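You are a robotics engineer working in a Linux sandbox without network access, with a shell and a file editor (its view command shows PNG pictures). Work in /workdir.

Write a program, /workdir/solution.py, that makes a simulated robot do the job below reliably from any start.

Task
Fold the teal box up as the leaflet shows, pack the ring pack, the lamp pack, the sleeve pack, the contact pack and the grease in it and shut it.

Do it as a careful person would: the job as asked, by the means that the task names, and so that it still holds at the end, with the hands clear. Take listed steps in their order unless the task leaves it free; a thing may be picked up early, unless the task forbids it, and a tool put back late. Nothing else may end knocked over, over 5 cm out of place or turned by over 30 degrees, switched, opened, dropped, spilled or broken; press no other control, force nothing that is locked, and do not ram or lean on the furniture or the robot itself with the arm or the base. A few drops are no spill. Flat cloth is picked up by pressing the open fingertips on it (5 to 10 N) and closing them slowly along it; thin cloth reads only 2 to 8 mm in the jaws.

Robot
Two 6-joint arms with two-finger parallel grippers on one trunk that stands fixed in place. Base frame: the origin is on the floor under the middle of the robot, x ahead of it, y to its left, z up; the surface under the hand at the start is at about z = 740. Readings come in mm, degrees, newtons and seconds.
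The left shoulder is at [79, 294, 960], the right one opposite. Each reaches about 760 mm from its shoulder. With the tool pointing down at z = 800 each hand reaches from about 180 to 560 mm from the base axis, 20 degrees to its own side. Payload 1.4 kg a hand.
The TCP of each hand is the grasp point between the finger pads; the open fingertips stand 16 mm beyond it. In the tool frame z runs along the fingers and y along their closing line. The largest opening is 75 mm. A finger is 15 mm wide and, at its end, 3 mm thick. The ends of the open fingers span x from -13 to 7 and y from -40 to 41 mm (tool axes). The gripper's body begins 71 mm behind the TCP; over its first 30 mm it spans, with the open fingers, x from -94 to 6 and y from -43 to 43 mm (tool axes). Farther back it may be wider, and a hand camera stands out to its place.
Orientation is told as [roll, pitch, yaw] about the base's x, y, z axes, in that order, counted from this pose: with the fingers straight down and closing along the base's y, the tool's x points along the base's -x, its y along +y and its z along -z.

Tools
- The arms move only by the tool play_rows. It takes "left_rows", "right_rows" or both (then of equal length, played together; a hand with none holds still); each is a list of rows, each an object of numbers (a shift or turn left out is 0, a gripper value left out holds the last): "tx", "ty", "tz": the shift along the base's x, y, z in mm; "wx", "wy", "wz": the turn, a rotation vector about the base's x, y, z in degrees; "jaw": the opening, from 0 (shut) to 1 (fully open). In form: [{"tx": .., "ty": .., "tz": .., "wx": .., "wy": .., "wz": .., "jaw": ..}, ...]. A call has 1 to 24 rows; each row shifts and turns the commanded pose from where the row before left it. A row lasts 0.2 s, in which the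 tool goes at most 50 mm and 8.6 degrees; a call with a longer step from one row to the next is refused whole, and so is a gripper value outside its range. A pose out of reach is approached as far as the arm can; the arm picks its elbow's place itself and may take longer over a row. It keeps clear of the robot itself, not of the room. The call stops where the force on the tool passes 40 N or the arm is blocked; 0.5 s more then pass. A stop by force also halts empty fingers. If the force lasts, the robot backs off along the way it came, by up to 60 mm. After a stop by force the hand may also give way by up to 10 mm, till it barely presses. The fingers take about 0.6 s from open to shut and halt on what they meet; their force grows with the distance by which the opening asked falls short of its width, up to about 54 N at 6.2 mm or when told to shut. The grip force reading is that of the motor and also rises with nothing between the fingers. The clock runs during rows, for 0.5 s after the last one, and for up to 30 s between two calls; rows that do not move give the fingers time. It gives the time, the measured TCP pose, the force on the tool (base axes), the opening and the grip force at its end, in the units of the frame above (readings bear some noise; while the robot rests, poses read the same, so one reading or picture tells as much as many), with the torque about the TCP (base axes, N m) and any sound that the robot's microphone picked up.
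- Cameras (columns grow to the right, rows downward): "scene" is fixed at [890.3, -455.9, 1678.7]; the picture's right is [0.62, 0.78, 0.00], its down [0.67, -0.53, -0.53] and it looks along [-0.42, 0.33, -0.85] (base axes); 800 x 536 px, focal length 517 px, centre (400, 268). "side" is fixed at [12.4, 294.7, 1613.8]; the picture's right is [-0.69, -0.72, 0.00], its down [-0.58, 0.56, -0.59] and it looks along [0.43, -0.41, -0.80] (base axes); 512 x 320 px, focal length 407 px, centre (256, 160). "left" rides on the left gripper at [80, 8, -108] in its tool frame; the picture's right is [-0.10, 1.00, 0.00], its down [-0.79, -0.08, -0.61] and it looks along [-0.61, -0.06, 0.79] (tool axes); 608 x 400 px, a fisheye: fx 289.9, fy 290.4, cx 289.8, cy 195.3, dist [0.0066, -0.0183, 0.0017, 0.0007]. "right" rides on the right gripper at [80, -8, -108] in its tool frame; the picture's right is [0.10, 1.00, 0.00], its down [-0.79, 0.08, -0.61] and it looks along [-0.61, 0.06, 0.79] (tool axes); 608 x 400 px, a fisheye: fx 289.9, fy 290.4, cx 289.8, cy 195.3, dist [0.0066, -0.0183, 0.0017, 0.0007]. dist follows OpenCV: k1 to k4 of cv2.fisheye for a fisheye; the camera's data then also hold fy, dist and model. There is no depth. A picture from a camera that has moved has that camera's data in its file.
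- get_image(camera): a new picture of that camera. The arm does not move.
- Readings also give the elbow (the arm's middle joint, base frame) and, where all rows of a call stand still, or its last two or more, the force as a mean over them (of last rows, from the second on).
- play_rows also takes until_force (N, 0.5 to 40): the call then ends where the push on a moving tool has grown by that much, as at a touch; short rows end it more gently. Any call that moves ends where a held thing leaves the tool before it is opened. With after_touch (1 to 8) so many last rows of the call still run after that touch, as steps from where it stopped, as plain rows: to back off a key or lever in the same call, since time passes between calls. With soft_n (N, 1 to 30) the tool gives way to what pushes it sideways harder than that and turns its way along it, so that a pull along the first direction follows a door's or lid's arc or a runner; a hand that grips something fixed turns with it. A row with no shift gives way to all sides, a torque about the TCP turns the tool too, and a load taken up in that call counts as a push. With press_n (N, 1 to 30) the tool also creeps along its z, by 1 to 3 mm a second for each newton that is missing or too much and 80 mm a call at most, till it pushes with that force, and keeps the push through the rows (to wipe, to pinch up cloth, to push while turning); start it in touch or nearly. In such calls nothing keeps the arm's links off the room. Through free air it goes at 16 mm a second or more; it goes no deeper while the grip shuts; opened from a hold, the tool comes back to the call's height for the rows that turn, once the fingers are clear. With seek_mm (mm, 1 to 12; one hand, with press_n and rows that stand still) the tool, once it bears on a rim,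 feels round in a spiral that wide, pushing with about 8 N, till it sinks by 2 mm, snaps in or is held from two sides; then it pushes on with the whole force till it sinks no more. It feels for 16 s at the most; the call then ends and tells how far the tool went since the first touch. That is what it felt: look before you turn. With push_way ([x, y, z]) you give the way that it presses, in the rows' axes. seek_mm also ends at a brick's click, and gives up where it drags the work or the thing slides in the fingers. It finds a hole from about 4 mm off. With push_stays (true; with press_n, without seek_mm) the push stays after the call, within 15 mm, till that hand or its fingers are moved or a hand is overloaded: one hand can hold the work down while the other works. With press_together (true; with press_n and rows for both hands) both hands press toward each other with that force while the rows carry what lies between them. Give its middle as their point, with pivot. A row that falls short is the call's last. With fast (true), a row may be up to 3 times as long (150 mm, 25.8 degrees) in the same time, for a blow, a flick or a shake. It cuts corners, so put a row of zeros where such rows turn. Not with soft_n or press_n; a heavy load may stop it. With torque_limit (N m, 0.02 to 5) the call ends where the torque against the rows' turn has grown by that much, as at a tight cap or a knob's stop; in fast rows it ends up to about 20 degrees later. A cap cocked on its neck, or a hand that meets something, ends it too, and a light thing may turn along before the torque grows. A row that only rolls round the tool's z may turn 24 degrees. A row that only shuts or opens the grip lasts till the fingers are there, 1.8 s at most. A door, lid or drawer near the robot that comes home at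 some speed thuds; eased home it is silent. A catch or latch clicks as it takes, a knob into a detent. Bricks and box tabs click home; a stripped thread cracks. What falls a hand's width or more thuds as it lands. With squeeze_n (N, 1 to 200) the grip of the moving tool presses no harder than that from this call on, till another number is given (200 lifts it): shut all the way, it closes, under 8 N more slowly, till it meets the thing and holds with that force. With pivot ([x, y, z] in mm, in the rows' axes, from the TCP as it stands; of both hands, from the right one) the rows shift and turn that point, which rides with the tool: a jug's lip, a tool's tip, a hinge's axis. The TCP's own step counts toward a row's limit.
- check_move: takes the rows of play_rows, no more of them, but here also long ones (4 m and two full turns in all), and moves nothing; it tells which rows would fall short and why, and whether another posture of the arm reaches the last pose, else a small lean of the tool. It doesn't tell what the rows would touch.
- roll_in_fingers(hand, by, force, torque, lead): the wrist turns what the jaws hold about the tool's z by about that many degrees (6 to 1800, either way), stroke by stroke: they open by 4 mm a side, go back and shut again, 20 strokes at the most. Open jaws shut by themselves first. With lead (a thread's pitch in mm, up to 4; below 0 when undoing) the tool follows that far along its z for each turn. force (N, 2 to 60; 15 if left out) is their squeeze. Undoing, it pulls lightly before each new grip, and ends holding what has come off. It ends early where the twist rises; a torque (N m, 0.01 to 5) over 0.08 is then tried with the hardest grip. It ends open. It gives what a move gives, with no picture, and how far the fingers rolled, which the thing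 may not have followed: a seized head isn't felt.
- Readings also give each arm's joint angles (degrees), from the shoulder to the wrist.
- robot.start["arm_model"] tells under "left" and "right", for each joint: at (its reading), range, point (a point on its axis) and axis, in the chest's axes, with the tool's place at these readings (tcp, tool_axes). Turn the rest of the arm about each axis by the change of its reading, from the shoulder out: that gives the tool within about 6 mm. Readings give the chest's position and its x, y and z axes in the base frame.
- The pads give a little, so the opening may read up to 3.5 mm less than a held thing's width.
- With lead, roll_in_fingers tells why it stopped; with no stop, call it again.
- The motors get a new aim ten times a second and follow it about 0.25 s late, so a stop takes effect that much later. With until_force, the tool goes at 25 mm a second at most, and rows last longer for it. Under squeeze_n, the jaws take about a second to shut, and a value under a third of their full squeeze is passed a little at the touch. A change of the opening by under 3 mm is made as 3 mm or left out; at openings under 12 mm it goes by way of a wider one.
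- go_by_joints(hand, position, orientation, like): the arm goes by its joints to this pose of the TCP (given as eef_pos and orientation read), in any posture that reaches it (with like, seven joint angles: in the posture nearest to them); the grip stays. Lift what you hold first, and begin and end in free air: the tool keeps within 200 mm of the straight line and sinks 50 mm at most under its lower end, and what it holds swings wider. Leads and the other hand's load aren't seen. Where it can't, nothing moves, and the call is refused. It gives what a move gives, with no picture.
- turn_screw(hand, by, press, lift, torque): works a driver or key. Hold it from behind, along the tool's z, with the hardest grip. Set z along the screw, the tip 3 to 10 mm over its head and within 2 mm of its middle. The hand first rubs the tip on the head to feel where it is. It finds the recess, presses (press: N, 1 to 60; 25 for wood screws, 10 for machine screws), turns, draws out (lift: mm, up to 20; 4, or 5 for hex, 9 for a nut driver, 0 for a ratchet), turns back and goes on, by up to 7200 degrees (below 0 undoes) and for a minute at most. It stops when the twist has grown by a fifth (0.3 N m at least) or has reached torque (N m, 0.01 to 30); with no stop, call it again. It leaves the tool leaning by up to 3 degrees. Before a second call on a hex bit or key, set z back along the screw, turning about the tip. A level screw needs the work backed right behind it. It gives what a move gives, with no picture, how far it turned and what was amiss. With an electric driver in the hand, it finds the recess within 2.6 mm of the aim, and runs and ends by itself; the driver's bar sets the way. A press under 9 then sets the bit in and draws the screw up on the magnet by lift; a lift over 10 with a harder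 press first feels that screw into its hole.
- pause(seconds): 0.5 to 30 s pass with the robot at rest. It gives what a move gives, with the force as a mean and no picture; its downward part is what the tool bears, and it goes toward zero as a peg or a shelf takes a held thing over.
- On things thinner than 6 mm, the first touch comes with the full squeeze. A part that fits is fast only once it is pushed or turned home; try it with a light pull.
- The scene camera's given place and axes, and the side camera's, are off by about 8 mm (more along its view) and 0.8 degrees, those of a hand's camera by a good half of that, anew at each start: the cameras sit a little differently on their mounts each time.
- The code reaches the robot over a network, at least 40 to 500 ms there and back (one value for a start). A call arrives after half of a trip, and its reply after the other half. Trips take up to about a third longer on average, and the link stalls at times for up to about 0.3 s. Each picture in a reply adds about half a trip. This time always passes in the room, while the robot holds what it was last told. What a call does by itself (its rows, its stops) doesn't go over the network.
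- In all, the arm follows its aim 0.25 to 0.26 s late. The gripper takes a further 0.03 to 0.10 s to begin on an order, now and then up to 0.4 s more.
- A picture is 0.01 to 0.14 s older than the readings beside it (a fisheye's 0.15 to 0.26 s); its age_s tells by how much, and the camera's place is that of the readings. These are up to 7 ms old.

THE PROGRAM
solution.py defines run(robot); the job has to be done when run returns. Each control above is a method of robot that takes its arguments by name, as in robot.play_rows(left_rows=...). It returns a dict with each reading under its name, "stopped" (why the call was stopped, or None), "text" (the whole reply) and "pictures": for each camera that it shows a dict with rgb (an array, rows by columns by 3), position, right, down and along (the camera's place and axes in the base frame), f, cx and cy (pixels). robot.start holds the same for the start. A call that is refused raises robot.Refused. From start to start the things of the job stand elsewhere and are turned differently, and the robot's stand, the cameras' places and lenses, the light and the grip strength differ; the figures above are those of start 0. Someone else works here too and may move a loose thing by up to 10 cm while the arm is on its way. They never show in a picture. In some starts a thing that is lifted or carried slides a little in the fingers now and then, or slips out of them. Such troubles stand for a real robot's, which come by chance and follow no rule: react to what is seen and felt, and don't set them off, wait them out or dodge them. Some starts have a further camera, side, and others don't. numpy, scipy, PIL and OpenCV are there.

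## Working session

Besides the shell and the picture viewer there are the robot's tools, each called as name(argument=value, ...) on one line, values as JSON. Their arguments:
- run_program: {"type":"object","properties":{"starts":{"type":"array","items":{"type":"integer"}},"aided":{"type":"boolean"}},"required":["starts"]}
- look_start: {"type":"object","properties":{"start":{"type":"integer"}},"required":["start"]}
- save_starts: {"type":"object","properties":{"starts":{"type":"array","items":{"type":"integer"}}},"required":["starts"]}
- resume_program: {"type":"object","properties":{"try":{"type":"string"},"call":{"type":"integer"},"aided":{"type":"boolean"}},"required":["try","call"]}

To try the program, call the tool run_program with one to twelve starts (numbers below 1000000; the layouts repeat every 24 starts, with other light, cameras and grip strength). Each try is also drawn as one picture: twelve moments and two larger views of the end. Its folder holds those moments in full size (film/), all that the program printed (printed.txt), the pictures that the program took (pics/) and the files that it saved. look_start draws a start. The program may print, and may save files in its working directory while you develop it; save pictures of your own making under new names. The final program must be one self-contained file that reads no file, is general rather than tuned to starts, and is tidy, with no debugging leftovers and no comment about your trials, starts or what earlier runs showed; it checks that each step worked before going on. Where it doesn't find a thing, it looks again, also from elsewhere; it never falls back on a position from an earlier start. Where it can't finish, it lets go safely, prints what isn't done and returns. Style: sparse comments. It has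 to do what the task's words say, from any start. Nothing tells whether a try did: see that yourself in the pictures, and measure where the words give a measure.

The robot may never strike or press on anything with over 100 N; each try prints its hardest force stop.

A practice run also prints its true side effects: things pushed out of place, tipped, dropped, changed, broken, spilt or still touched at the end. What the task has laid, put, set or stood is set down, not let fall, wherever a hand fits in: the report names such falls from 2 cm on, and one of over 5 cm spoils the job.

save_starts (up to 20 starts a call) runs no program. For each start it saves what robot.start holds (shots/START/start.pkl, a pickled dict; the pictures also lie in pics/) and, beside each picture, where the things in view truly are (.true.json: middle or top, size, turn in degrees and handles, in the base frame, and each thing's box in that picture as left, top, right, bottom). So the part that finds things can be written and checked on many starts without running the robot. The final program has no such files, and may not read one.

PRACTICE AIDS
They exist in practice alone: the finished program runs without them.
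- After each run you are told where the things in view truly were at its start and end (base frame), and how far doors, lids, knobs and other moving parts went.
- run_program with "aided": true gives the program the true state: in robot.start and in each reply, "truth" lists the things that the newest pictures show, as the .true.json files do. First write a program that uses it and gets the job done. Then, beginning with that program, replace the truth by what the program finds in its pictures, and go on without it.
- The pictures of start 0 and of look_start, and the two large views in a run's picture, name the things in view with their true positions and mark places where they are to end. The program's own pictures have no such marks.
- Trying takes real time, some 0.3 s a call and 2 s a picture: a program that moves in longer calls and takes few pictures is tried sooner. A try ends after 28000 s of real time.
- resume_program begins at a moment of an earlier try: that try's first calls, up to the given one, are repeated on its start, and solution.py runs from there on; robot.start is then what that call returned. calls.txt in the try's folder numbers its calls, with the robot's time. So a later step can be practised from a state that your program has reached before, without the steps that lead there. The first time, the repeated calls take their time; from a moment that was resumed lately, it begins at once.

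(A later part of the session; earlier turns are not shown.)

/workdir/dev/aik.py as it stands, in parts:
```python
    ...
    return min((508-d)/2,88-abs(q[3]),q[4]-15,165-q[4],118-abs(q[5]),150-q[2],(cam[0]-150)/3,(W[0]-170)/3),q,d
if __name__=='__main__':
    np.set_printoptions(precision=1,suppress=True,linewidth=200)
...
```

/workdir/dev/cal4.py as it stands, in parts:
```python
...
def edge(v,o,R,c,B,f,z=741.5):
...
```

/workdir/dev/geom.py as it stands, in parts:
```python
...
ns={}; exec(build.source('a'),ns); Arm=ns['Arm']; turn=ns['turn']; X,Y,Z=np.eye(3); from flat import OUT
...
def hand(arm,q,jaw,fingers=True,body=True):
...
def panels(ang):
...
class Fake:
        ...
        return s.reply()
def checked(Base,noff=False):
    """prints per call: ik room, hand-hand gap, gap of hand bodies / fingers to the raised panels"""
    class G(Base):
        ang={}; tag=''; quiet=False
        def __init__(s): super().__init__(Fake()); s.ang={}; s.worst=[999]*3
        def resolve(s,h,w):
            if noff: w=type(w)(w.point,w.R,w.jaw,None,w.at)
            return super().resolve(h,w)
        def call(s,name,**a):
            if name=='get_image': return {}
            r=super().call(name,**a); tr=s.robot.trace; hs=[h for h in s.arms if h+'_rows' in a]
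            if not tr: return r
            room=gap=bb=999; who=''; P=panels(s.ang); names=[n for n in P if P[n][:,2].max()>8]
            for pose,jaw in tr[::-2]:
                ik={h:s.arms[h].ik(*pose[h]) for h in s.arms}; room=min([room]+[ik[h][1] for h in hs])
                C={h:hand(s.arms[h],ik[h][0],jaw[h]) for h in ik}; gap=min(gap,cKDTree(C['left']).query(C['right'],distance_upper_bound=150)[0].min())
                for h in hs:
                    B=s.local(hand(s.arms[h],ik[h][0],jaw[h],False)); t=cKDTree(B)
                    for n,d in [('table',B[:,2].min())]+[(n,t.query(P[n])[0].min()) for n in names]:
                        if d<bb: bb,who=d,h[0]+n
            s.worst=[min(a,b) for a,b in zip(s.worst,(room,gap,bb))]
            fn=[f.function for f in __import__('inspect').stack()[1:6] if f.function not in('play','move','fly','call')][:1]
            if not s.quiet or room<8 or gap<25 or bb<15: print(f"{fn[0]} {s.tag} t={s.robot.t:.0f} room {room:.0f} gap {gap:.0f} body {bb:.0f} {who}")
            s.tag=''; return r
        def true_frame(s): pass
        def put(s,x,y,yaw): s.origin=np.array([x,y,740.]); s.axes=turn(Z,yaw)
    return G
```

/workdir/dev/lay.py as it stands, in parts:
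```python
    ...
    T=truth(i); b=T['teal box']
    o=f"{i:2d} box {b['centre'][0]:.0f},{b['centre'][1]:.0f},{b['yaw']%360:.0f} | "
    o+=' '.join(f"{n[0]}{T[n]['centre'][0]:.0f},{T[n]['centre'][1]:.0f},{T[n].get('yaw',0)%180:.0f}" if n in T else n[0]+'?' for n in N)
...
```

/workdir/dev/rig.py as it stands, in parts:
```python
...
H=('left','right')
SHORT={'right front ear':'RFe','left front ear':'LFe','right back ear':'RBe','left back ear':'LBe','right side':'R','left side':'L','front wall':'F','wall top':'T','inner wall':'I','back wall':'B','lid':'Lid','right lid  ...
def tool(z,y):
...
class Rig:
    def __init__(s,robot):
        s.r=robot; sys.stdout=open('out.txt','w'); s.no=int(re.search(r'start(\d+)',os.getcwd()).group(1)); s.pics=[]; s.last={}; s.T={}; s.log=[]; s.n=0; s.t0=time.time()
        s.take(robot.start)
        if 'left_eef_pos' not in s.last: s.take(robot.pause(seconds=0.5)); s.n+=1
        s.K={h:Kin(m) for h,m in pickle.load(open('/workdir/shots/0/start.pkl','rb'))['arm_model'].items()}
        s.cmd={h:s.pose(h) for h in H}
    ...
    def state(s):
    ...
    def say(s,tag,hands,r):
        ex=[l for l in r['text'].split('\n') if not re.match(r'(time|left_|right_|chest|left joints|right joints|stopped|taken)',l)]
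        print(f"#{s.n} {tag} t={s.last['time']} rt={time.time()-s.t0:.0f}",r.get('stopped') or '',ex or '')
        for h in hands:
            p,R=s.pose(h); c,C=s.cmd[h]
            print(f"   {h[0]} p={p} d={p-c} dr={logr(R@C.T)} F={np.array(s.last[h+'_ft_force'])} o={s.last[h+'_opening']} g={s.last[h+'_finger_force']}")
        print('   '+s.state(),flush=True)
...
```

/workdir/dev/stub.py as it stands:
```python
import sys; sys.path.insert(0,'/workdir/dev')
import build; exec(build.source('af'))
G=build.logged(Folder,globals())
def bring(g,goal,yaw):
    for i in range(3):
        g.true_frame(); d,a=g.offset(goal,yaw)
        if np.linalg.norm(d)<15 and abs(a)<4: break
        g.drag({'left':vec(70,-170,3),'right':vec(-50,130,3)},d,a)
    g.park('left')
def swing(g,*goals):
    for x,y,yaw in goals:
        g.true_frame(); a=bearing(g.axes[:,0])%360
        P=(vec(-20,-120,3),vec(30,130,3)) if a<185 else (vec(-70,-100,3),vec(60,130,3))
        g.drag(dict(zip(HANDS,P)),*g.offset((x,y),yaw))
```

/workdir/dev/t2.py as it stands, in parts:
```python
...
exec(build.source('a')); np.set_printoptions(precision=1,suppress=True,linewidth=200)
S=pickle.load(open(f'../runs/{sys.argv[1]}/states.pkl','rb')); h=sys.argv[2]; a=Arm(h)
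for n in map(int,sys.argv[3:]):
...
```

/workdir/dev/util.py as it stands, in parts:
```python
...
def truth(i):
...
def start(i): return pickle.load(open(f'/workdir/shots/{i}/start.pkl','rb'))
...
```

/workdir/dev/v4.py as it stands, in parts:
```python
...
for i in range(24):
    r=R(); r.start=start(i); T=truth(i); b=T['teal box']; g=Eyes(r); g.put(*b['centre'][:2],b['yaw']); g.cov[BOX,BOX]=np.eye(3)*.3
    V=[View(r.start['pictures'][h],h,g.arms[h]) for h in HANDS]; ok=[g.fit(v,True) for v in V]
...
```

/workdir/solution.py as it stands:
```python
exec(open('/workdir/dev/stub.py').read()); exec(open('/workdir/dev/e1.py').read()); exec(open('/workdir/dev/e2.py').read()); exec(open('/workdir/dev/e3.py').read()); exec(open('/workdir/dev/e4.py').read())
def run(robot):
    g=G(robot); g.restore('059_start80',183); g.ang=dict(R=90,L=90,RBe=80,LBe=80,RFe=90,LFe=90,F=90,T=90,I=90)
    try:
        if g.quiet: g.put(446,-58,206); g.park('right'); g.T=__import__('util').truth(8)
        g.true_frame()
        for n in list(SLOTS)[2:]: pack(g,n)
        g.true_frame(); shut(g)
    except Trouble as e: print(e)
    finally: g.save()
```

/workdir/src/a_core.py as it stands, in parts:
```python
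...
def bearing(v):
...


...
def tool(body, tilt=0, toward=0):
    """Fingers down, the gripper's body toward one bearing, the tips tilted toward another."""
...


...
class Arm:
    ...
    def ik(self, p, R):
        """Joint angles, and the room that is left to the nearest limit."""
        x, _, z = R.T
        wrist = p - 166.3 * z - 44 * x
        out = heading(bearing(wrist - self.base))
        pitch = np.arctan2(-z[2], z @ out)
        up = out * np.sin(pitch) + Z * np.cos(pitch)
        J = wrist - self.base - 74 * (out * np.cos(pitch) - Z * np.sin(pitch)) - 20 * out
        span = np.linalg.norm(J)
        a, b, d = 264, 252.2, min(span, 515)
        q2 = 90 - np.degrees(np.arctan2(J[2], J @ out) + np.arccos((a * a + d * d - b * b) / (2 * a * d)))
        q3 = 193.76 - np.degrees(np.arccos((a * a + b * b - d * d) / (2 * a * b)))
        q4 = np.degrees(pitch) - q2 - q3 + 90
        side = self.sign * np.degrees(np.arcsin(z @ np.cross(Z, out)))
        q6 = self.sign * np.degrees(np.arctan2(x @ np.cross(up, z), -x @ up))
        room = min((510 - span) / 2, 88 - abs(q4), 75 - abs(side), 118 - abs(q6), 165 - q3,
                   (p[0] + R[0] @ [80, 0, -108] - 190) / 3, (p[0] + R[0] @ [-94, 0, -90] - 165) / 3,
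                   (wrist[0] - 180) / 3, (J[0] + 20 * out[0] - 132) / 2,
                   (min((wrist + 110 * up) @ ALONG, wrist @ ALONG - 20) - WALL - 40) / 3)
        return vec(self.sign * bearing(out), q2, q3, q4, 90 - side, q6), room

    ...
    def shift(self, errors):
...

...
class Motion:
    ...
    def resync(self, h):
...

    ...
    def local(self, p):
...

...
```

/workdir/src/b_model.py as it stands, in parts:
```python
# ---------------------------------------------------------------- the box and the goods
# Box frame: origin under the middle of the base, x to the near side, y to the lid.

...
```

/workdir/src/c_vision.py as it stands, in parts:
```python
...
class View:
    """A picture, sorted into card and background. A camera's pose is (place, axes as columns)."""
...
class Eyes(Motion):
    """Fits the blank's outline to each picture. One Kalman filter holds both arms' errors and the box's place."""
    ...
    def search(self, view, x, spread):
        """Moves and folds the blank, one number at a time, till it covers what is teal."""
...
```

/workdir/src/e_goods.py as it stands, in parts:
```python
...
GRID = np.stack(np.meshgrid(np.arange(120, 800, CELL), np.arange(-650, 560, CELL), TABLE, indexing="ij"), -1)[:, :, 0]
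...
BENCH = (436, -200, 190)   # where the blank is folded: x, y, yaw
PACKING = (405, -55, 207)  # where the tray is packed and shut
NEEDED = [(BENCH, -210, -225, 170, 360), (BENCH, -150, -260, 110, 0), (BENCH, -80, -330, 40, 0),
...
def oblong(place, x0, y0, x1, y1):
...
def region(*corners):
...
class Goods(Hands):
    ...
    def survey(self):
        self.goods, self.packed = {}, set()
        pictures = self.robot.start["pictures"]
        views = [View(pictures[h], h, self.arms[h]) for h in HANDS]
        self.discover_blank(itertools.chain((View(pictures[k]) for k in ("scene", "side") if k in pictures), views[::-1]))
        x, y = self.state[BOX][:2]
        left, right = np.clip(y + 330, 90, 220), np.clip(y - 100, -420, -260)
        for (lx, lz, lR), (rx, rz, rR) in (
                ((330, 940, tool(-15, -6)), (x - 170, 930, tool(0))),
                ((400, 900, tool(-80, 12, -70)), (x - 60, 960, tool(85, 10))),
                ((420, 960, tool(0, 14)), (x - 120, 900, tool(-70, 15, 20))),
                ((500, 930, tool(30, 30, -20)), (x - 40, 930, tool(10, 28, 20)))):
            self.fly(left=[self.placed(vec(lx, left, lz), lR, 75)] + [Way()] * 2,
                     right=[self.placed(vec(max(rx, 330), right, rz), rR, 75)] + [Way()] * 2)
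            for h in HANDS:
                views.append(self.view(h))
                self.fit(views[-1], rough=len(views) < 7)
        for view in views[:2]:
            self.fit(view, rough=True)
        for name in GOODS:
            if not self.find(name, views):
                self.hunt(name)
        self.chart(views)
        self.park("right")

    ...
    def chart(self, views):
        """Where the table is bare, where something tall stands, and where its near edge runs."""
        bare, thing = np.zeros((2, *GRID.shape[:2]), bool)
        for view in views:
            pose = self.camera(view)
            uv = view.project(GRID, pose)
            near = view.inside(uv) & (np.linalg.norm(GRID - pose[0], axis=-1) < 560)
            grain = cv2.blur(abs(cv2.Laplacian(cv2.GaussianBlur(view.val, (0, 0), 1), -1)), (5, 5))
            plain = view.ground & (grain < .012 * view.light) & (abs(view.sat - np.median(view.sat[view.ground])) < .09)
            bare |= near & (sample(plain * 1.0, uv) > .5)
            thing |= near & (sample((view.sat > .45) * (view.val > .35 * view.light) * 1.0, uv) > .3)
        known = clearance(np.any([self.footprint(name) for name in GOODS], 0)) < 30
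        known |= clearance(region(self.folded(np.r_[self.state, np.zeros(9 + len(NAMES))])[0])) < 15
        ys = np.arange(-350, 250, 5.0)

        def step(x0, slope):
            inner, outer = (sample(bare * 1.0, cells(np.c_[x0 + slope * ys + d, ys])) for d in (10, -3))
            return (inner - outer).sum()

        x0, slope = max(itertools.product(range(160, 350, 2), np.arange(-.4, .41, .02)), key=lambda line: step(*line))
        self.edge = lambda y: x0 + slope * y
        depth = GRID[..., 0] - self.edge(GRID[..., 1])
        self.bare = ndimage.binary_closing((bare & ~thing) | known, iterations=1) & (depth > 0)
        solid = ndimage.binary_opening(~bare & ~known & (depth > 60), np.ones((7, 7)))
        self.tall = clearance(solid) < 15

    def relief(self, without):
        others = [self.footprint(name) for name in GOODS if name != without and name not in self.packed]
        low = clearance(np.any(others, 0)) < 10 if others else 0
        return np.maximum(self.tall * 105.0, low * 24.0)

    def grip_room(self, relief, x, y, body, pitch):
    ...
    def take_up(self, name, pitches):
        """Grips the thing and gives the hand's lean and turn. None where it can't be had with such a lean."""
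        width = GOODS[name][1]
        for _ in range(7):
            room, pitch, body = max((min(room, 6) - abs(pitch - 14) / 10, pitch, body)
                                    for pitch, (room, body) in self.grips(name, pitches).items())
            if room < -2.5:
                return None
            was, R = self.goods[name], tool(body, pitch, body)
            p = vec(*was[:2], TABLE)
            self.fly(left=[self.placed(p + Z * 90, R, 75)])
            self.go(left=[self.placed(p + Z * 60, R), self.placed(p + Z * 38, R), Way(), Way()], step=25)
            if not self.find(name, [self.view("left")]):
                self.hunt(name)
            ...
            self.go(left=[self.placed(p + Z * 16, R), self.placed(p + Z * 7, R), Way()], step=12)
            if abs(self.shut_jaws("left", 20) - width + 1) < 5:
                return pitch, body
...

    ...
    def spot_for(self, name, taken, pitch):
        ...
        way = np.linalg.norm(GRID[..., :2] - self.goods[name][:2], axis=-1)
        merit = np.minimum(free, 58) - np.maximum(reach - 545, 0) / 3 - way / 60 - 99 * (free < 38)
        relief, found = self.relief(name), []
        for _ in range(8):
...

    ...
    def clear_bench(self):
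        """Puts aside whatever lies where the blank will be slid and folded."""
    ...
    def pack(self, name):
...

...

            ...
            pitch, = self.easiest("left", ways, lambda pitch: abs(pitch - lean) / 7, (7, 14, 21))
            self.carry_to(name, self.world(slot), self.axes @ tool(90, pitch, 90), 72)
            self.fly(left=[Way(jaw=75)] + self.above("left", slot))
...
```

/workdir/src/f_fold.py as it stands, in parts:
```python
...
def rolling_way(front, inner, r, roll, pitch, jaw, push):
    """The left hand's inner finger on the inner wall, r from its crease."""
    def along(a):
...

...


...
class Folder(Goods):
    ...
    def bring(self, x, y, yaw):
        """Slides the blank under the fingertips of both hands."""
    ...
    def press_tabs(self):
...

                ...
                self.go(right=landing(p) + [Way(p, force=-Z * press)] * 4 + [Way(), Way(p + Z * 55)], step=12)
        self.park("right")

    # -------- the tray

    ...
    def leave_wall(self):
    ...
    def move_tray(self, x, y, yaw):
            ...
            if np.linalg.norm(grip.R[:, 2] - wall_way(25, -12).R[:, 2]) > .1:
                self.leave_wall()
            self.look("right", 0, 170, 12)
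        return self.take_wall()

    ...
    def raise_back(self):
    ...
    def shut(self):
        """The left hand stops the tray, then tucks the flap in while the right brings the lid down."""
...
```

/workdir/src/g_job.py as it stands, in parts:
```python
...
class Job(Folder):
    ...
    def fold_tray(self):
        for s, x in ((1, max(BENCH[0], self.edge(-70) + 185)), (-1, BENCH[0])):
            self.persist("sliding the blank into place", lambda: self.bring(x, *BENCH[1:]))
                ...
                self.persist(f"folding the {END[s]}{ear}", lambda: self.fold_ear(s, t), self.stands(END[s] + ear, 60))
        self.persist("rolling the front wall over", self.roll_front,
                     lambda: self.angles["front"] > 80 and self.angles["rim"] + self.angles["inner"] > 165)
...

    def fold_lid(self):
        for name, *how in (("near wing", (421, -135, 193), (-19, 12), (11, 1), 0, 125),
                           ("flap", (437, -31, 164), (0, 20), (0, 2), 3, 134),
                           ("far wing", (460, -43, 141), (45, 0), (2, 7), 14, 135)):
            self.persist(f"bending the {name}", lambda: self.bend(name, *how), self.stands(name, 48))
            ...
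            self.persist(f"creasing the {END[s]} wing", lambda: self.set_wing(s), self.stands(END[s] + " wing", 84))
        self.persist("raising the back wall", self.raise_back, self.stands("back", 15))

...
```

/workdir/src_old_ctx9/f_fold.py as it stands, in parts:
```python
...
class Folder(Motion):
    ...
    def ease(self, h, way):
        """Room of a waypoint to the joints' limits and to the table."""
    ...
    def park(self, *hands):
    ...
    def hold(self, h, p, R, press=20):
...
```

```bash
cd /workdir && python3 - <<'EOF'
import re
s=open('src/e_goods.py').read()
s=s.replace('''        x0, slope = max(itertools.product(range(160, 350, 2), np.arange(-.4, .41, .02)), key=lambda line: step(*line))
        self.edge = lambda y: x0 + slope * y
        depth = GRID[..., 0] - self.edge(GRID[..., 1])
''','''        self.edge = max(itertools.product(np.arange(-.4, .41, .02), range(160, 350, 2)), key=lambda line: step(*line))
        depth = GRID[..., 0] - np.polyval(self.edge, GRID[..., 1])
''').replace("def step(x0, slope):","def step(slope, x0):")
open('src/e_goods.py','w').write(s)
s=open('src/g_job.py').read()
s=s.replace("self.edge(-70) + 185","np.polyval(self.edge, -70) + 170")
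open('src/g_job.py','w').write(s)
EOF
cat > dev/build.py <<'EOF'
"""dev: exec the src parts into one namespace and add logging"""
import glob,os,re,sys,pickle,time,inspect
def source(parts=None):
    return '\n\n'.join(open(f).read() for f in sorted(glob.glob('/workdir/src/[a-z]_*.py')) if parts is None or os.path.basename(f)[0] in parts)
TN={'right front ear':('RFe','near front ear'),'left front ear':('LFe','far front ear'),'right back ear':('RBe','near back ear'),'left back ear':('LBe','far back ear'),'right side':('R','near side'),'left side':('L','far side'),'front wall':('F','front'),'wall top':('T','rim'),'inner wall':('I','inner'),'back wall':('B','back'),'lid':('Lid','lid'),'right lid wing':('Rw','near wing'),'left lid wing':('Lw','far wing'),'lid flap':('Flap','flap')}
SH={v[1]:v[0] for v in TN.values()}
SKIP=('play','go','fly','call','urge','shut_jaws','pinch','view','<lambda>','<genexpr>','<listcomp>')
def logged(Base,ns,HELP=False,RESUME=None,UNTIL=None):
    import numpy as np
    np.set_printoptions(precision=1,suppress=True,linewidth=200)
    wrap=ns['wrap']; BOX=ns['BOX']
    class G(Base):
        def __init__(s,robot):
            sys.stdout=open('out.txt','w',buffering=1); s.no=int(re.search(r'start(\d+)',os.getcwd()).group(1)); s.T={}; s.n=0; s.pics=[]; s.seen=[]; s.states={}; s.old={}; s.stepno=0; s.t0=time.time(); s.npic=0; s.skip=0
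            if RESUME:
                run,s.skip=RESUME; s.robot=robot
                d=pickle.loads(pickle.load(open(glob.glob(f'/workdir/runs/{run}_*/states.pkl')[0] if len(run)==3 else f'/workdir/runs/{run}/states.pkl','rb'))[s.skip])
                s.want={h:ns['Way']() for h in ns['HANDS']}; s.arms={h:ns['Arm'](h) for h in ns['HANDS']}
                for h,w in d.pop('want').items(): s.want[h].__dict__.update(w)
                for h,m in d.pop('arms').items(): s.arms[h].__dict__.update(m)
                s.__dict__.update(d); s.stepno=0
            else: super().__init__(robot)
        def survey(s):
            if not s.skip: super().survey(); print('edge',s.edge,'goods',{n[:2]:s.gerr(n) for n in s.goods}); pickle.dump((s.bare,s.tall,s.goods,s.edge),open('map.pkl','wb')); s.save()
        def gerr(s,n):
            if n not in s.T: return s.goods[n].round()
            t=s.T[n]; return np.r_[s.goods[n][:2]-t['centre'][:2],wrap(2*(s.goods[n][2]-t['yaw']))/2*(n!='grease')].round().astype(int)
        def find(s,name,views,*a,**k):
            r=super().find(name,views,*a,**k)
            if len(views)==1: print('  find',name,(s.goods[name].round(),s.gerr(name)) if r else 'NONE')
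            return r
        def persist(s,what,*a,**k):
            s.stepno+=1
            if s.stepno<s.skip: return
            s.states[s.stepno]=pickle.dumps(dict({k:v for k,v in s.__dict__.items() if k not in('robot','pics','states','read','want','arms','skip','t0','npic')},want={h:w.__dict__ for h,w in s.want.items()},arms={h:m.__dict__ for h,m in s.arms.items()},read={k:v for k,v in s.read.items() if k!='pictures'}))
            s.save()
            if UNTIL and (s.stepno>=UNTIL if isinstance(UNTIL,int) else UNTIL in what) or os.path.exists('stop'): raise StopIteration
            print(f"== {s.stepno} {what} after #{s.n} real {(time.time()-s.t0)/60:.0f}")
            return super().persist(what,*a,**k)
        def take(s,r):
            if 'truth' in r: s.seen=[t['name'] for t in r['truth']]
            for t in r.get('truth',[]): s.T[t['name']]=t
            return super().take(r)
        def true_angles(s): return {TN[n[9:]][1]:t['now'] for n,t in s.T.items() if n[9:] in TN and 'now' in t}
        def fit(s,view,rough=False):
            pre=pickle.dumps((s.state,s.cov,s.angles,s.doubt)); s.quality=(0,0)
            ok=super().fit(view,rough); b=s.T.get('teal box'); A=s.true_angles()
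            s.pics.append(dict(pic={k:v for k,v in view.picture.items() if k!='rgb'},png=ns['cv2'].imencode('.png',view.picture['rgb'])[1],hand=view.hand,q=getattr(view,'q',None),pre=pre,rough=rough,n=s.n,box=b and (*b['centre'][:2],b['yaw']),A=A,T={n:s.T[n] for n in ns['GOODS'] if n in s.T}))
            o=f"  fit {view.hand} {'ok' if ok else 'BAD'} {s.quality[0]}/{s.quality[1]}"
            if b:
                e=np.r_[s.state[BOX][:2]-b['centre'][:2],wrap(s.state[32]-b['yaw'])]; bad={n:a for n,a in A.items() if abs(s.angles[n]-a)>7}
                o+=f" e{e} "+' '.join(f"{SH[n]}:{s.angles[n]:.0f}/{a:.0f}" for n,a in bad.items())
                if HELP and s.stepno:
                    if not ok or np.hypot(*e[:2])>7 or abs(e[2])>2.5:
                        o+=' HELPED'; s.state,s.cov,_,_=pickle.loads(pre); s.cov[30:,:]=0; s.cov[:,30:]=0; s.cov[BOX,BOX]=np.diag([9,9,1.]); s.put(*b['centre'][:2],b['yaw']); ok=True
                        for h,m in s.arms.items(): m.errors=s.state[ns['SLOT'][h]].copy()
                    s.angles.update(bad)
            else: o+=f" {s.state[BOX]} "+' '.join(f"{SH[n]}:{a:.0f}" for n,a in s.angles.items() if n!='base' and abs(a-s.old.get(n,0))>5); s.old.update(s.angles)
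            print(re.sub(r' +',' ',o).replace('[ ','[')); return ok
        def call(s,name,**a):
            if os.path.exists('halt'): raise StopIteration
            r=super().call(name,**a); s.n+=1
            if name=='get_image': return r
            ex=[l[:110] for l in r['text'].split('\n') if l and not re.match(r'(time|left_|right_|chest|left joints|right joints|stopped|taken)',l)]
            hs=[h for h in s.arms if h+'_rows' in a]
            f=sys._getframe(1)
            while f.f_code.co_name in SKIP: f=f.f_back
            o=f"#{s.n} {f.f_code.co_name} t={s.read['time']:.0f} {'STOP '+r['stopped'] if r.get('stopped') else ''} {ex or ''}"
            for h in hs:
                w=s.want[h]; t=s.tip(h,w.at); o+=f" {h[0]}{t.round().astype(int)} e{(t-s.local(w.point)).round().astype(int)} F{(s.read[h+'_ft_force']@s.axes).round().astype(int)} o{s.read[h+'_opening']:.0f}/{s.read[h+'_finger_force']:.0f}"
            b=s.T.get('teal box')
            if b:
                d=f"{b['centre'][0]:.0f},{b['centre'][1]:.0f},{b['yaw']%360:.0f}"+(f" t{b['tilt']} z{b['centre'][2]:.0f}" if b['tilt'] or b['centre'][2]>742 else '')
                o+=' | '+(d if d!=s.old.get('box') else '')+' '; s.old['box']=d
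                now={SH[n]:round(v) for n,v in s.true_angles().items()}
                now.update({n[:2]:'{:.0f},{:.0f},{:.0f}'.format(*s.T[n]['centre'])+(f"t{s.T[n]['tilt']}" if s.T[n]['tilt'] else '') for n in ns['GOODS'] if n in s.T})
                o+=' '.join(f"{k}={v}" for k,v in now.items() if v!=s.old.get(k,0)); s.old.update(now)
            print(re.sub(r' +',' ',o).replace('[ ','['),flush=True)
            return r
        def save(s): pickle.dump(s.pics,open('pics.pkl','wb')); pickle.dump(s.states,open('states.pkl','wb'))
        def work(s):
            try: super().work(); print('DONE real',(time.time()-s.t0)/60)
            except StopIteration: print('HALTED')
            except ns['Trouble']: raise
            except Exception: import traceback; traceback.print_exc(file=sys.stdout)
            finally: s.save()
    return G
def make(**k):
    """writes a dev solution.py: frozen source + logging"""
    open('/workdir/solution.py','w').write(source()+f"\n\nimport sys; sys.path.insert(0,'/workdir/dev'); import build; Job=build.logged(Job,globals(),**{k!r})\n")
if __name__=='__main__':
    if sys.argv[1:]==['final']: open('/workdir/solution.py','w').write(source())
    else: make(**eval('dict('+','.join(sys.argv[1:])+')'))
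EOF
python3 - <<'EOF'
s=open('/workdir/dev/geom.py').read()
s=s[:s.index('def checked(')]+'''def checked(Base,N):
    """prints per step: least ik room, hand-hand gap, gap of hand bodies to the raised panels"""
    import sys
    class G(Base):
        loud=False
        def __init__(s): super().__init__(Fake()); s.worst={}; s.edge=(-.21,275); s.packed=set(); s.crk=0
        def where(s):
            f=sys._getframe(2)
            while f.f_code.co_name in build.SKIP: f=f.f_back
            return f.f_code.co_name,f
        def opening(s,h): return dict(crack=60,roll_front=9).get(s.where()[0],2)
        def view(s,h): return None
        def fit(s,*a,**k): return True
        def press_tabs(s): super().press_tabs(); s.clicks=2
        def call(s,name,**a):
            r=super().call(name,**a); tr=s.robot.trace; hs=[h for h in s.arms if h+'_rows' in a]
            if not tr: return r
            room=gap=bb=999; who=why=''; fn,f=s.where(); ang={build.SH[n]:v for n,v in s.angles.items() if n!='base'}
            P=panels(ang); names=[n for n in P if P[n][:,2].max()>8 and fn not in('bend','shut','raise_back','slip_under_lid','twist')]
            for pose,jaw in tr[::-2]:
                ik={}
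                for h in s.arms:
                    m=s.arms[h]; ik[h]=m.ik(*pose[h])
                    if h in hs and ik[h][1]<room: room=ik[h][1]; why=h[0]+'-'+WHY[int(np.argmin(m.why))]
                C={h:hand(s.arms[h],ik[h][0],jaw[h]) for h in ik}; gap=min(gap,cKDTree(C['left']).query(C['right'][::2],distance_upper_bound=80)[0].min())
                for h in hs:
                    m=s.arms[h]; B=s.local(hand(m,ik[h][0]+m.errors[:6]+m.sag(ik[h][0]),jaw[h],False)+m.shift(m.errors)); t=cKDTree(B)
                    for n,d in [('table',B[:,2].min())]+[(n,t.query(P[n],distance_upper_bound=40)[0].min()) for n in names]:
                        if d<bb: bb,who=d,h[0]+n
            if room<s.lim[0] or gap<s.lim[1] or bb<s.lim[2]: print(f"  {s.doing}/{fn}:{f.f_lineno} "+(f"room {room:.0f}{why} " if room<s.lim[0] else '')+(f"gap {gap:.0f} " if gap<s.lim[1] else '')+(f"body {bb:.0f} {who}" if bb<s.lim[2] else ''))
            return r
        lim=(3,14,6)
    return G
WHY='span j4 j5 j6 j3 cam plate wrist J4 wall'.split()
def src(): return build.source().replace("room = min((510 - span)","self.why = ((510 - span)").replace("        return vec(self.sign * bearing(out)","        room = min(self.why)\\n        return vec(self.sign * bearing(out)")
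'''
open('/workdir/dev/geom.py','w').write(s)
EOF
cat > dev/t.py <<'EOF'
import build,geom,time,sys,pickle
exec(geom.src()); np.set_printoptions(precision=1,suppress=True)
G=geom.checked(Job,globals())
def new(cal='cal80'):
    g=G()
    for h,x in pickle.load(open(f'/workdir/dev/cache/{cal}.pkl','rb')).items(): g.arms[h].errors=x; g.state[SLOT[h]]=x; g.resync(h)
    g.doing=''; return g
if __name__=='__main__':
    for cal in sys.argv[1:] or ['cal80']:
        print(cal); g=new(cal); g.put(500,-250,170); t=time.time()
        g.fold_tray(); print(g.robot.t); g.fold_lid(); g.persist('shut',g.shut); print(g.robot.t,time.time()-t)
EOF
cd dev && ls cache && python3 t.py; df -h /workdir | tail -1
```

```text
cal104.pkl
cal56.pkl
cal8.pkl
cal80.pkl
cal80
  raising the far side/crack:1065 body 1 rtable
  folding the far front ear/hold:665 body 2 rRBe
  rolling the front wall over/rise:673 body 2 rRBe
  rolling the front wall over/roll_front:1175 body 1 lI
  rolling the front wall over/roll_front:1177 body 1 lI
  rolling the front wall over/roll_front:1178 body 2 lI
  rolling the front wall over/roll_front:1180 room 3l-span body 2 lI
  pressing the tabs home/press_tabs:1200 body 2 rL
312.50000000000006
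  creasing the back ears/sweep:1141 body 3 rRw
  creasing the far wing/hold:664 gap 1 
  creasing the far wing/hold:665 gap 1 body -10 ltable
  raising the back wall/rise:673 body 1 lRFe
  raising the back wall/raise_back:1303 room 1r-wall 
578.6 4.715187072753906
/dev/vda        252G  2.4G   79G   3% /
```

```bash
cd /workdir && python3 - <<'EOF'
s=open('src/f_fold.py').read()
s=s.replace('''            self.leave_wall()
            self.hold("left", vec(10, 40, 3), 28)''','''            self.park("right")
            self.leave_wall()
            self.hold("left", vec(10, 40, 3), 28)''')
open('src/f_fold.py','w').write(s)
EOF
cat > dev/s4.py <<'EOF'
from t import *
import t as T, io, contextlib
for x in (390,410,430):
  for y in (-60,-35,-10):
    for yaw in (198,206,214):
        o=''
        for cal in ('cal80','cal56'):
            g=new(cal); g.lim=(5,14,-99); g.put(x,y,yaw); T.PACKING=(x,y,yaw); g.park('left','right')
            b=io.StringIO()
            with contextlib.redirect_stdout(b): g.raise_back(); g.shut()
            sl=[max(g.ease('left',*[Way(vec(*v[4],3+u),tool(90,p,90),at=TIP) for u in(5,80)]) for p in(7,14,21)) for v in GOODS.values()]
            o+=f" | {min(sl):.0f} "+';'.join(l.strip()[1:].replace('room ','') for l in b.getvalue().split('\n') if l)
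        print(x,y,yaw,o[:230])
EOF
cd dev && python3 s4.py; python3 -c "
import pickle,numpy as np; np.set_printoptions(precision=1,suppress=True,linewidth=200)
for c in (8,56,80,104):
    d=pickle.load(open(f'cache/cal{c}.pkl','rb')); print(c,d['left'][:9],d['right'][:9])"
```

```text
390 -60 198  | 2 raise_back:1302 2r-j3;raise_back:1302 4r-j3;raise_back:1304 2r-cam | 3 raise_back:1302 2r-j3;raise_back:1302 4r-j3;raise_back:1304 2r-cam
390 -60 206  | 5 raise_back:1304 -0r-wall | 6 raise_back:1304 -0r-wall
390 -60 214  | 8 raise_back:1304 -5r-wall | 9 raise_back:1304 -5r-wall
390 -35 198  | 9 slip_under_lid:1292 4r-J4;raise_back:1302 3r-j3;raise_back:1302 5r-j3;raise_back:1304 3r-cam | 9 slip_under_lid:1291 5r-J4;slip_under_lid:1292 4r-J4;raise_back:1302 2r-J4;raise_back:1302 4r-j3;raise_back:1304 2r-cam
390 -35 206  | 9  | 9 
390 -35 214  | 9 raise_back:1304 5r-wall | 9 raise_back:1304 5r-wall
390 -10 198  | 9 slip_under_lid:1291 2r-J4;slip_under_lid:1292 1r-j3;raise_back:1302 3r-J4;raise_back:1304 2r-J4;slip_under_lid:1291 5r-J4;slip_under_lid:1292 3r-j3 | 9 slip_under_lid:1291 1r-J4;slip_under_lid:1292 0r-J4;raise_back:1302 3r-J4
390 -10 206  | 9  | 9 
390 -10 214  | 9  | 9 shut:1322 4l-j3
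410 -60 198  | -4  | -4 
410 -60 206  | -3 raise_back:1304 -0r-wall | -2 raise_back:1304 -0r-wall
410 -60 214  | 1 raise_back:1304 -6r-wall | 2 raise_back:1304 -6r-wall
410 -35 198  | 2  | 3 
410 -35 206  | 5  | 6 
410 -35 214  | 8 raise_back:1304 4r-wall | 9 raise_back:1304 5r-wall
410 -10 198  | 9 slip_under_lid:1292 4r-j3 | 9 slip_under_lid:1292 4r-j3
410 -10 206  | 9  | 9 
410 -10 214  | 9  | 9 
430 -60 198  | -11  | -11 
430 -60 206  | -8 raise_back:1304 -0r-wall | -8 raise_back:1304 -0r-wall
430 -60 214  | -5 raise_back:1304 -6r-wall | -5 raise_back:1304 -6r-wall
430 -35 198  | -3  | -3 
430 -35 206  | -3  | -2 
430 -35 214  | 0 raise_back:1304 4r-wall | 1 raise_back:1304 4r-wall
430 -10 198  | 1  | 2 
430 -10 206  | 4  | 5 
430 -10 214  | 7  | 8 
8 [-0.1 -0.2 -0.3 -4.   1.3 -0.1  0.3 -0.2  0.9] [ 0.3 -0.4 -0.7  4.  -1.1 -4.3  2.1 -1.5 -1.2]
56 [-0.   0.4 -0.7 -4.3  1.3  0.1  1.6 -1.7  0.2] [ 0.1 -0.7 -0.5  4.2 -1.1 -4.   1.5 -1.6  1.3]
80 [-0.   0.1 -0.4 -4.6  1.6  0.6  0.4 -0.5  0.8] [ 0.1 -0.7 -0.5  4.  -0.9 -3.9  0.7 -1.4  0.7]
104 [-0.2  0.1 -0.3 -4.5  1.1 -0.6 -0.3  0.8  2.7] [ 0.1 -0.6 -0.7  4.5 -1.1 -3.9  1.4 -0.9  0.4]
```

```bash
cd /workdir && python3 - <<'EOF'
s=open('src/e_goods.py').read()
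s=s.replace("PACKING = (405, -55, 207)","PACKING = (397, -27, 207)").replace("self.axes @ tool(90, pitch, 90), 72)","self.axes @ tool(90, pitch, 90), 78)")
s=s.replace('''        return np.maximum(self.tall * 105.0, low * 24.0)
''','''        tray = region(oblong(self.state[BOX], -110, -95, 110, 95)) * (self.angles["front"] > 45)
        return np.maximum(np.maximum(self.tall * 105.0, tray * 60.0), low * 24.0)
''')
open('src/e_goods.py','w').write(s)
EOF
cat > dev/s5.py <<'EOF'
from t import *; import util,io,contextlib
class H(G):
    def find(s,name,views,*a,**k):
        if name not in s.goods: t=s.T[name]; s.goods[name]=vec(*t['centre'][:2],t['yaw'])
        return True
    def view(s,h): return s.V[h]
    def discover(s,v): b=s.T['teal box']; s.put(*b['centre'][:2],b['yaw']); return True
    def take_up(s,name,p): s.w=GOODS[name][1]-1; r=super().take_up(name,p); s.log+=f" {name[:2]}{r and tuple(map(int,r))}"; return r
    def spot_for(s,*a): r=super().spot_for(*a); s.log+=f"->{tuple(map(int,r))}"; return r
    def opening(s,h): return s.w
for i in map(int,sys.argv[1:]):
    g=H(); g.doing=''; g.log=''; g.w=2; g.T=util.truth(i); S=util.start(i); g.lim=(1,14,-99); t=time.time()
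    class R: start=S
    e=Eyes(R); g.V={h:View(S['pictures'][h],h,e.arms[h]) for h in HANDS}; g.robot.start['pictures']=S['pictures']
    b=g.T['teal box']; e.put(*b['centre'][:2],b['yaw']); e.cov[BOX,BOX]=np.eye(3)*.3; [e.fit(v,True) for v in g.V.values()]
    g.state[:30]=e.state[:30]
    for h in HANDS: g.arms[h].errors=e.arms[h].errors; g.resync(h)
    g.chart=lambda v:H.chart(g,list(g.V.values())); g.find0=g.find
    try:
        g.survey(); g.clear_bench(); g.bring(*BENCH); g.put(*PACKING); g.angles['front']=90; g.log+='\n   '; g.park('right')
        for n in GOODS: g.pack(n)
    except Trouble as x: print(x)
    print(i,np.round(g.edge,2),g.log,f"{time.time()-t:.0f}s")
EOF
cd dev && python3 s5.py 0 1 6 11 14 17 19 20
```

```text
0 [ -0.2 214. ]  gr(14, 60)->(490, 170, -16, 14) co(14, -143)->(265, 105, -78, 14)
    ri(14, -44) gr(14, 80) sl(14, -38) co(14, -78) la(28, 40) 3s
  /take_up:877 gap 14 
  /take_up:886 gap 13 
  /take_up:888 gap 13 
  /take_up:889 gap 13 
1 [ -0.2 218. ]  ri(-7, -119)->(295, 195, -24, -7) gr(14, 60)->(310, 360, 13, 7) la(14, -160)->(250, 85, -83, 14) coNone co(28, -64)->(290, 510, 77, 28) sl(28, -55)->(370, 215, -50, 28)
    ri(0, -24) gr(14, 100) sl(14, -63) co(14, 77) la(14, -83) 5s
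6 [ -0.2 258. ]  co(14, -90)->(295, 115, -38, 7) sl(28, 55)->(370, 240, -10, 28) la(42, 2)->(305, 390, 55, 28) gr(14, -40)->(495, 105, -94, 0) ri(14, 51)->(300, 220, -53, 14)
    ri(14, -53) gr(7, 0) sl(21, -23) co(14, -51) la(28, 55) 5s
11 [ -0.2 230. ]  co(14, 24)->(295, 120, -37, 7) gr(14, 40)->(365, 165, -23, 14) ri(35, 7)->(495, 110, -23, 28) la(14, -57)->(355, 280, -3, 14) sl(14, -43)->(255, 80, -83, 14)
    ri(14, -23) gr(14, 80) sl(14, -83) co(14, -50) la(14, -3) 5s
  /take_up:876 room -1l-span 
  /take_up:877 room 0l-span 
  /take_up:876 room 0l-span 
  /carry_to:899 room -0l-span 
14 [ -0.2 272. ]  gr(14, 60)->(310, 155, -30, 14) co(14, 48)->(460, 185, -16, 14) la(14, -1)->(505, 115, -22, 14)
    riNone riNone ri(28, -3)->(390, 140, -25, 28) ri(14, -25) gr(14, 60) sl(14, -60) co(14, -16) la(14, -22) 4s
17 [ -0.2 230. ]  gr(14, 60)->(300, 140, -33, 7) sl(21, 37)->(405, 170, -20, 21) riNone ri(21, 50)->(260, 415, 99, 21) co(14, -86)->(295, 270, -42, 14) la(14, 34)->(335, 440, 26, 21)
    ri(14, 99) gr(14, 60) sl(14, -33) co(14, -55) la(21, 26) 5s
19 [ -0.2 232. ]  gr(14, 60)->(300, 140, -33, 7) ri(28, -18)->(490, 130, -21, 28) co(14, 39)->(380, 160, -23, 14)
    ri(28, -21) gr(14, 60) sl(28, 42) co(14, -23) laNone laNone laNone la(14, 84)->(380, 145, -25, 14) la(14, -25) 5s
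20 [ -0.2 272. ]  sl(14, 74)->(415, 180, -18, 14) la(14, 68)->(505, 120, -22, 21) gr(14, 40)->(330, 465, 31, 14)
    riNone riNone ri(35, -66)->(370, 125, -29, 28) ri(14, -42) gr(14, 120) sl(14, -18) co(14, 32) la(21, -22) 4s<string>:107: RuntimeWarning: invalid value encountered in arccos
<string>:108: RuntimeWarning: invalid value encountered in arccos
```

```bash
cd /workdir && sed -i 's/a, b, d = 264, 252.2, min(span, 515)/a, b, d = 264, 252.2, np.clip(span, 20, 515)/' src/a_core.py && python3 - <<'EOF'
s=open('src/e_goods.py').read()
s=s.replace("- way / 60 - 99 * (free < 38)","- way / 60 - 99 * (free < 38)\n        merit -= np.maximum(GRID[..., 1] - 200, 0) / 12")
open('src/e_goods.py','w').write(s)
EOF
python3 dev/build.py HELP=True && python3 -c "
import ast;ast.parse(open('solution.py').read())"
```

```text
(no output)
```

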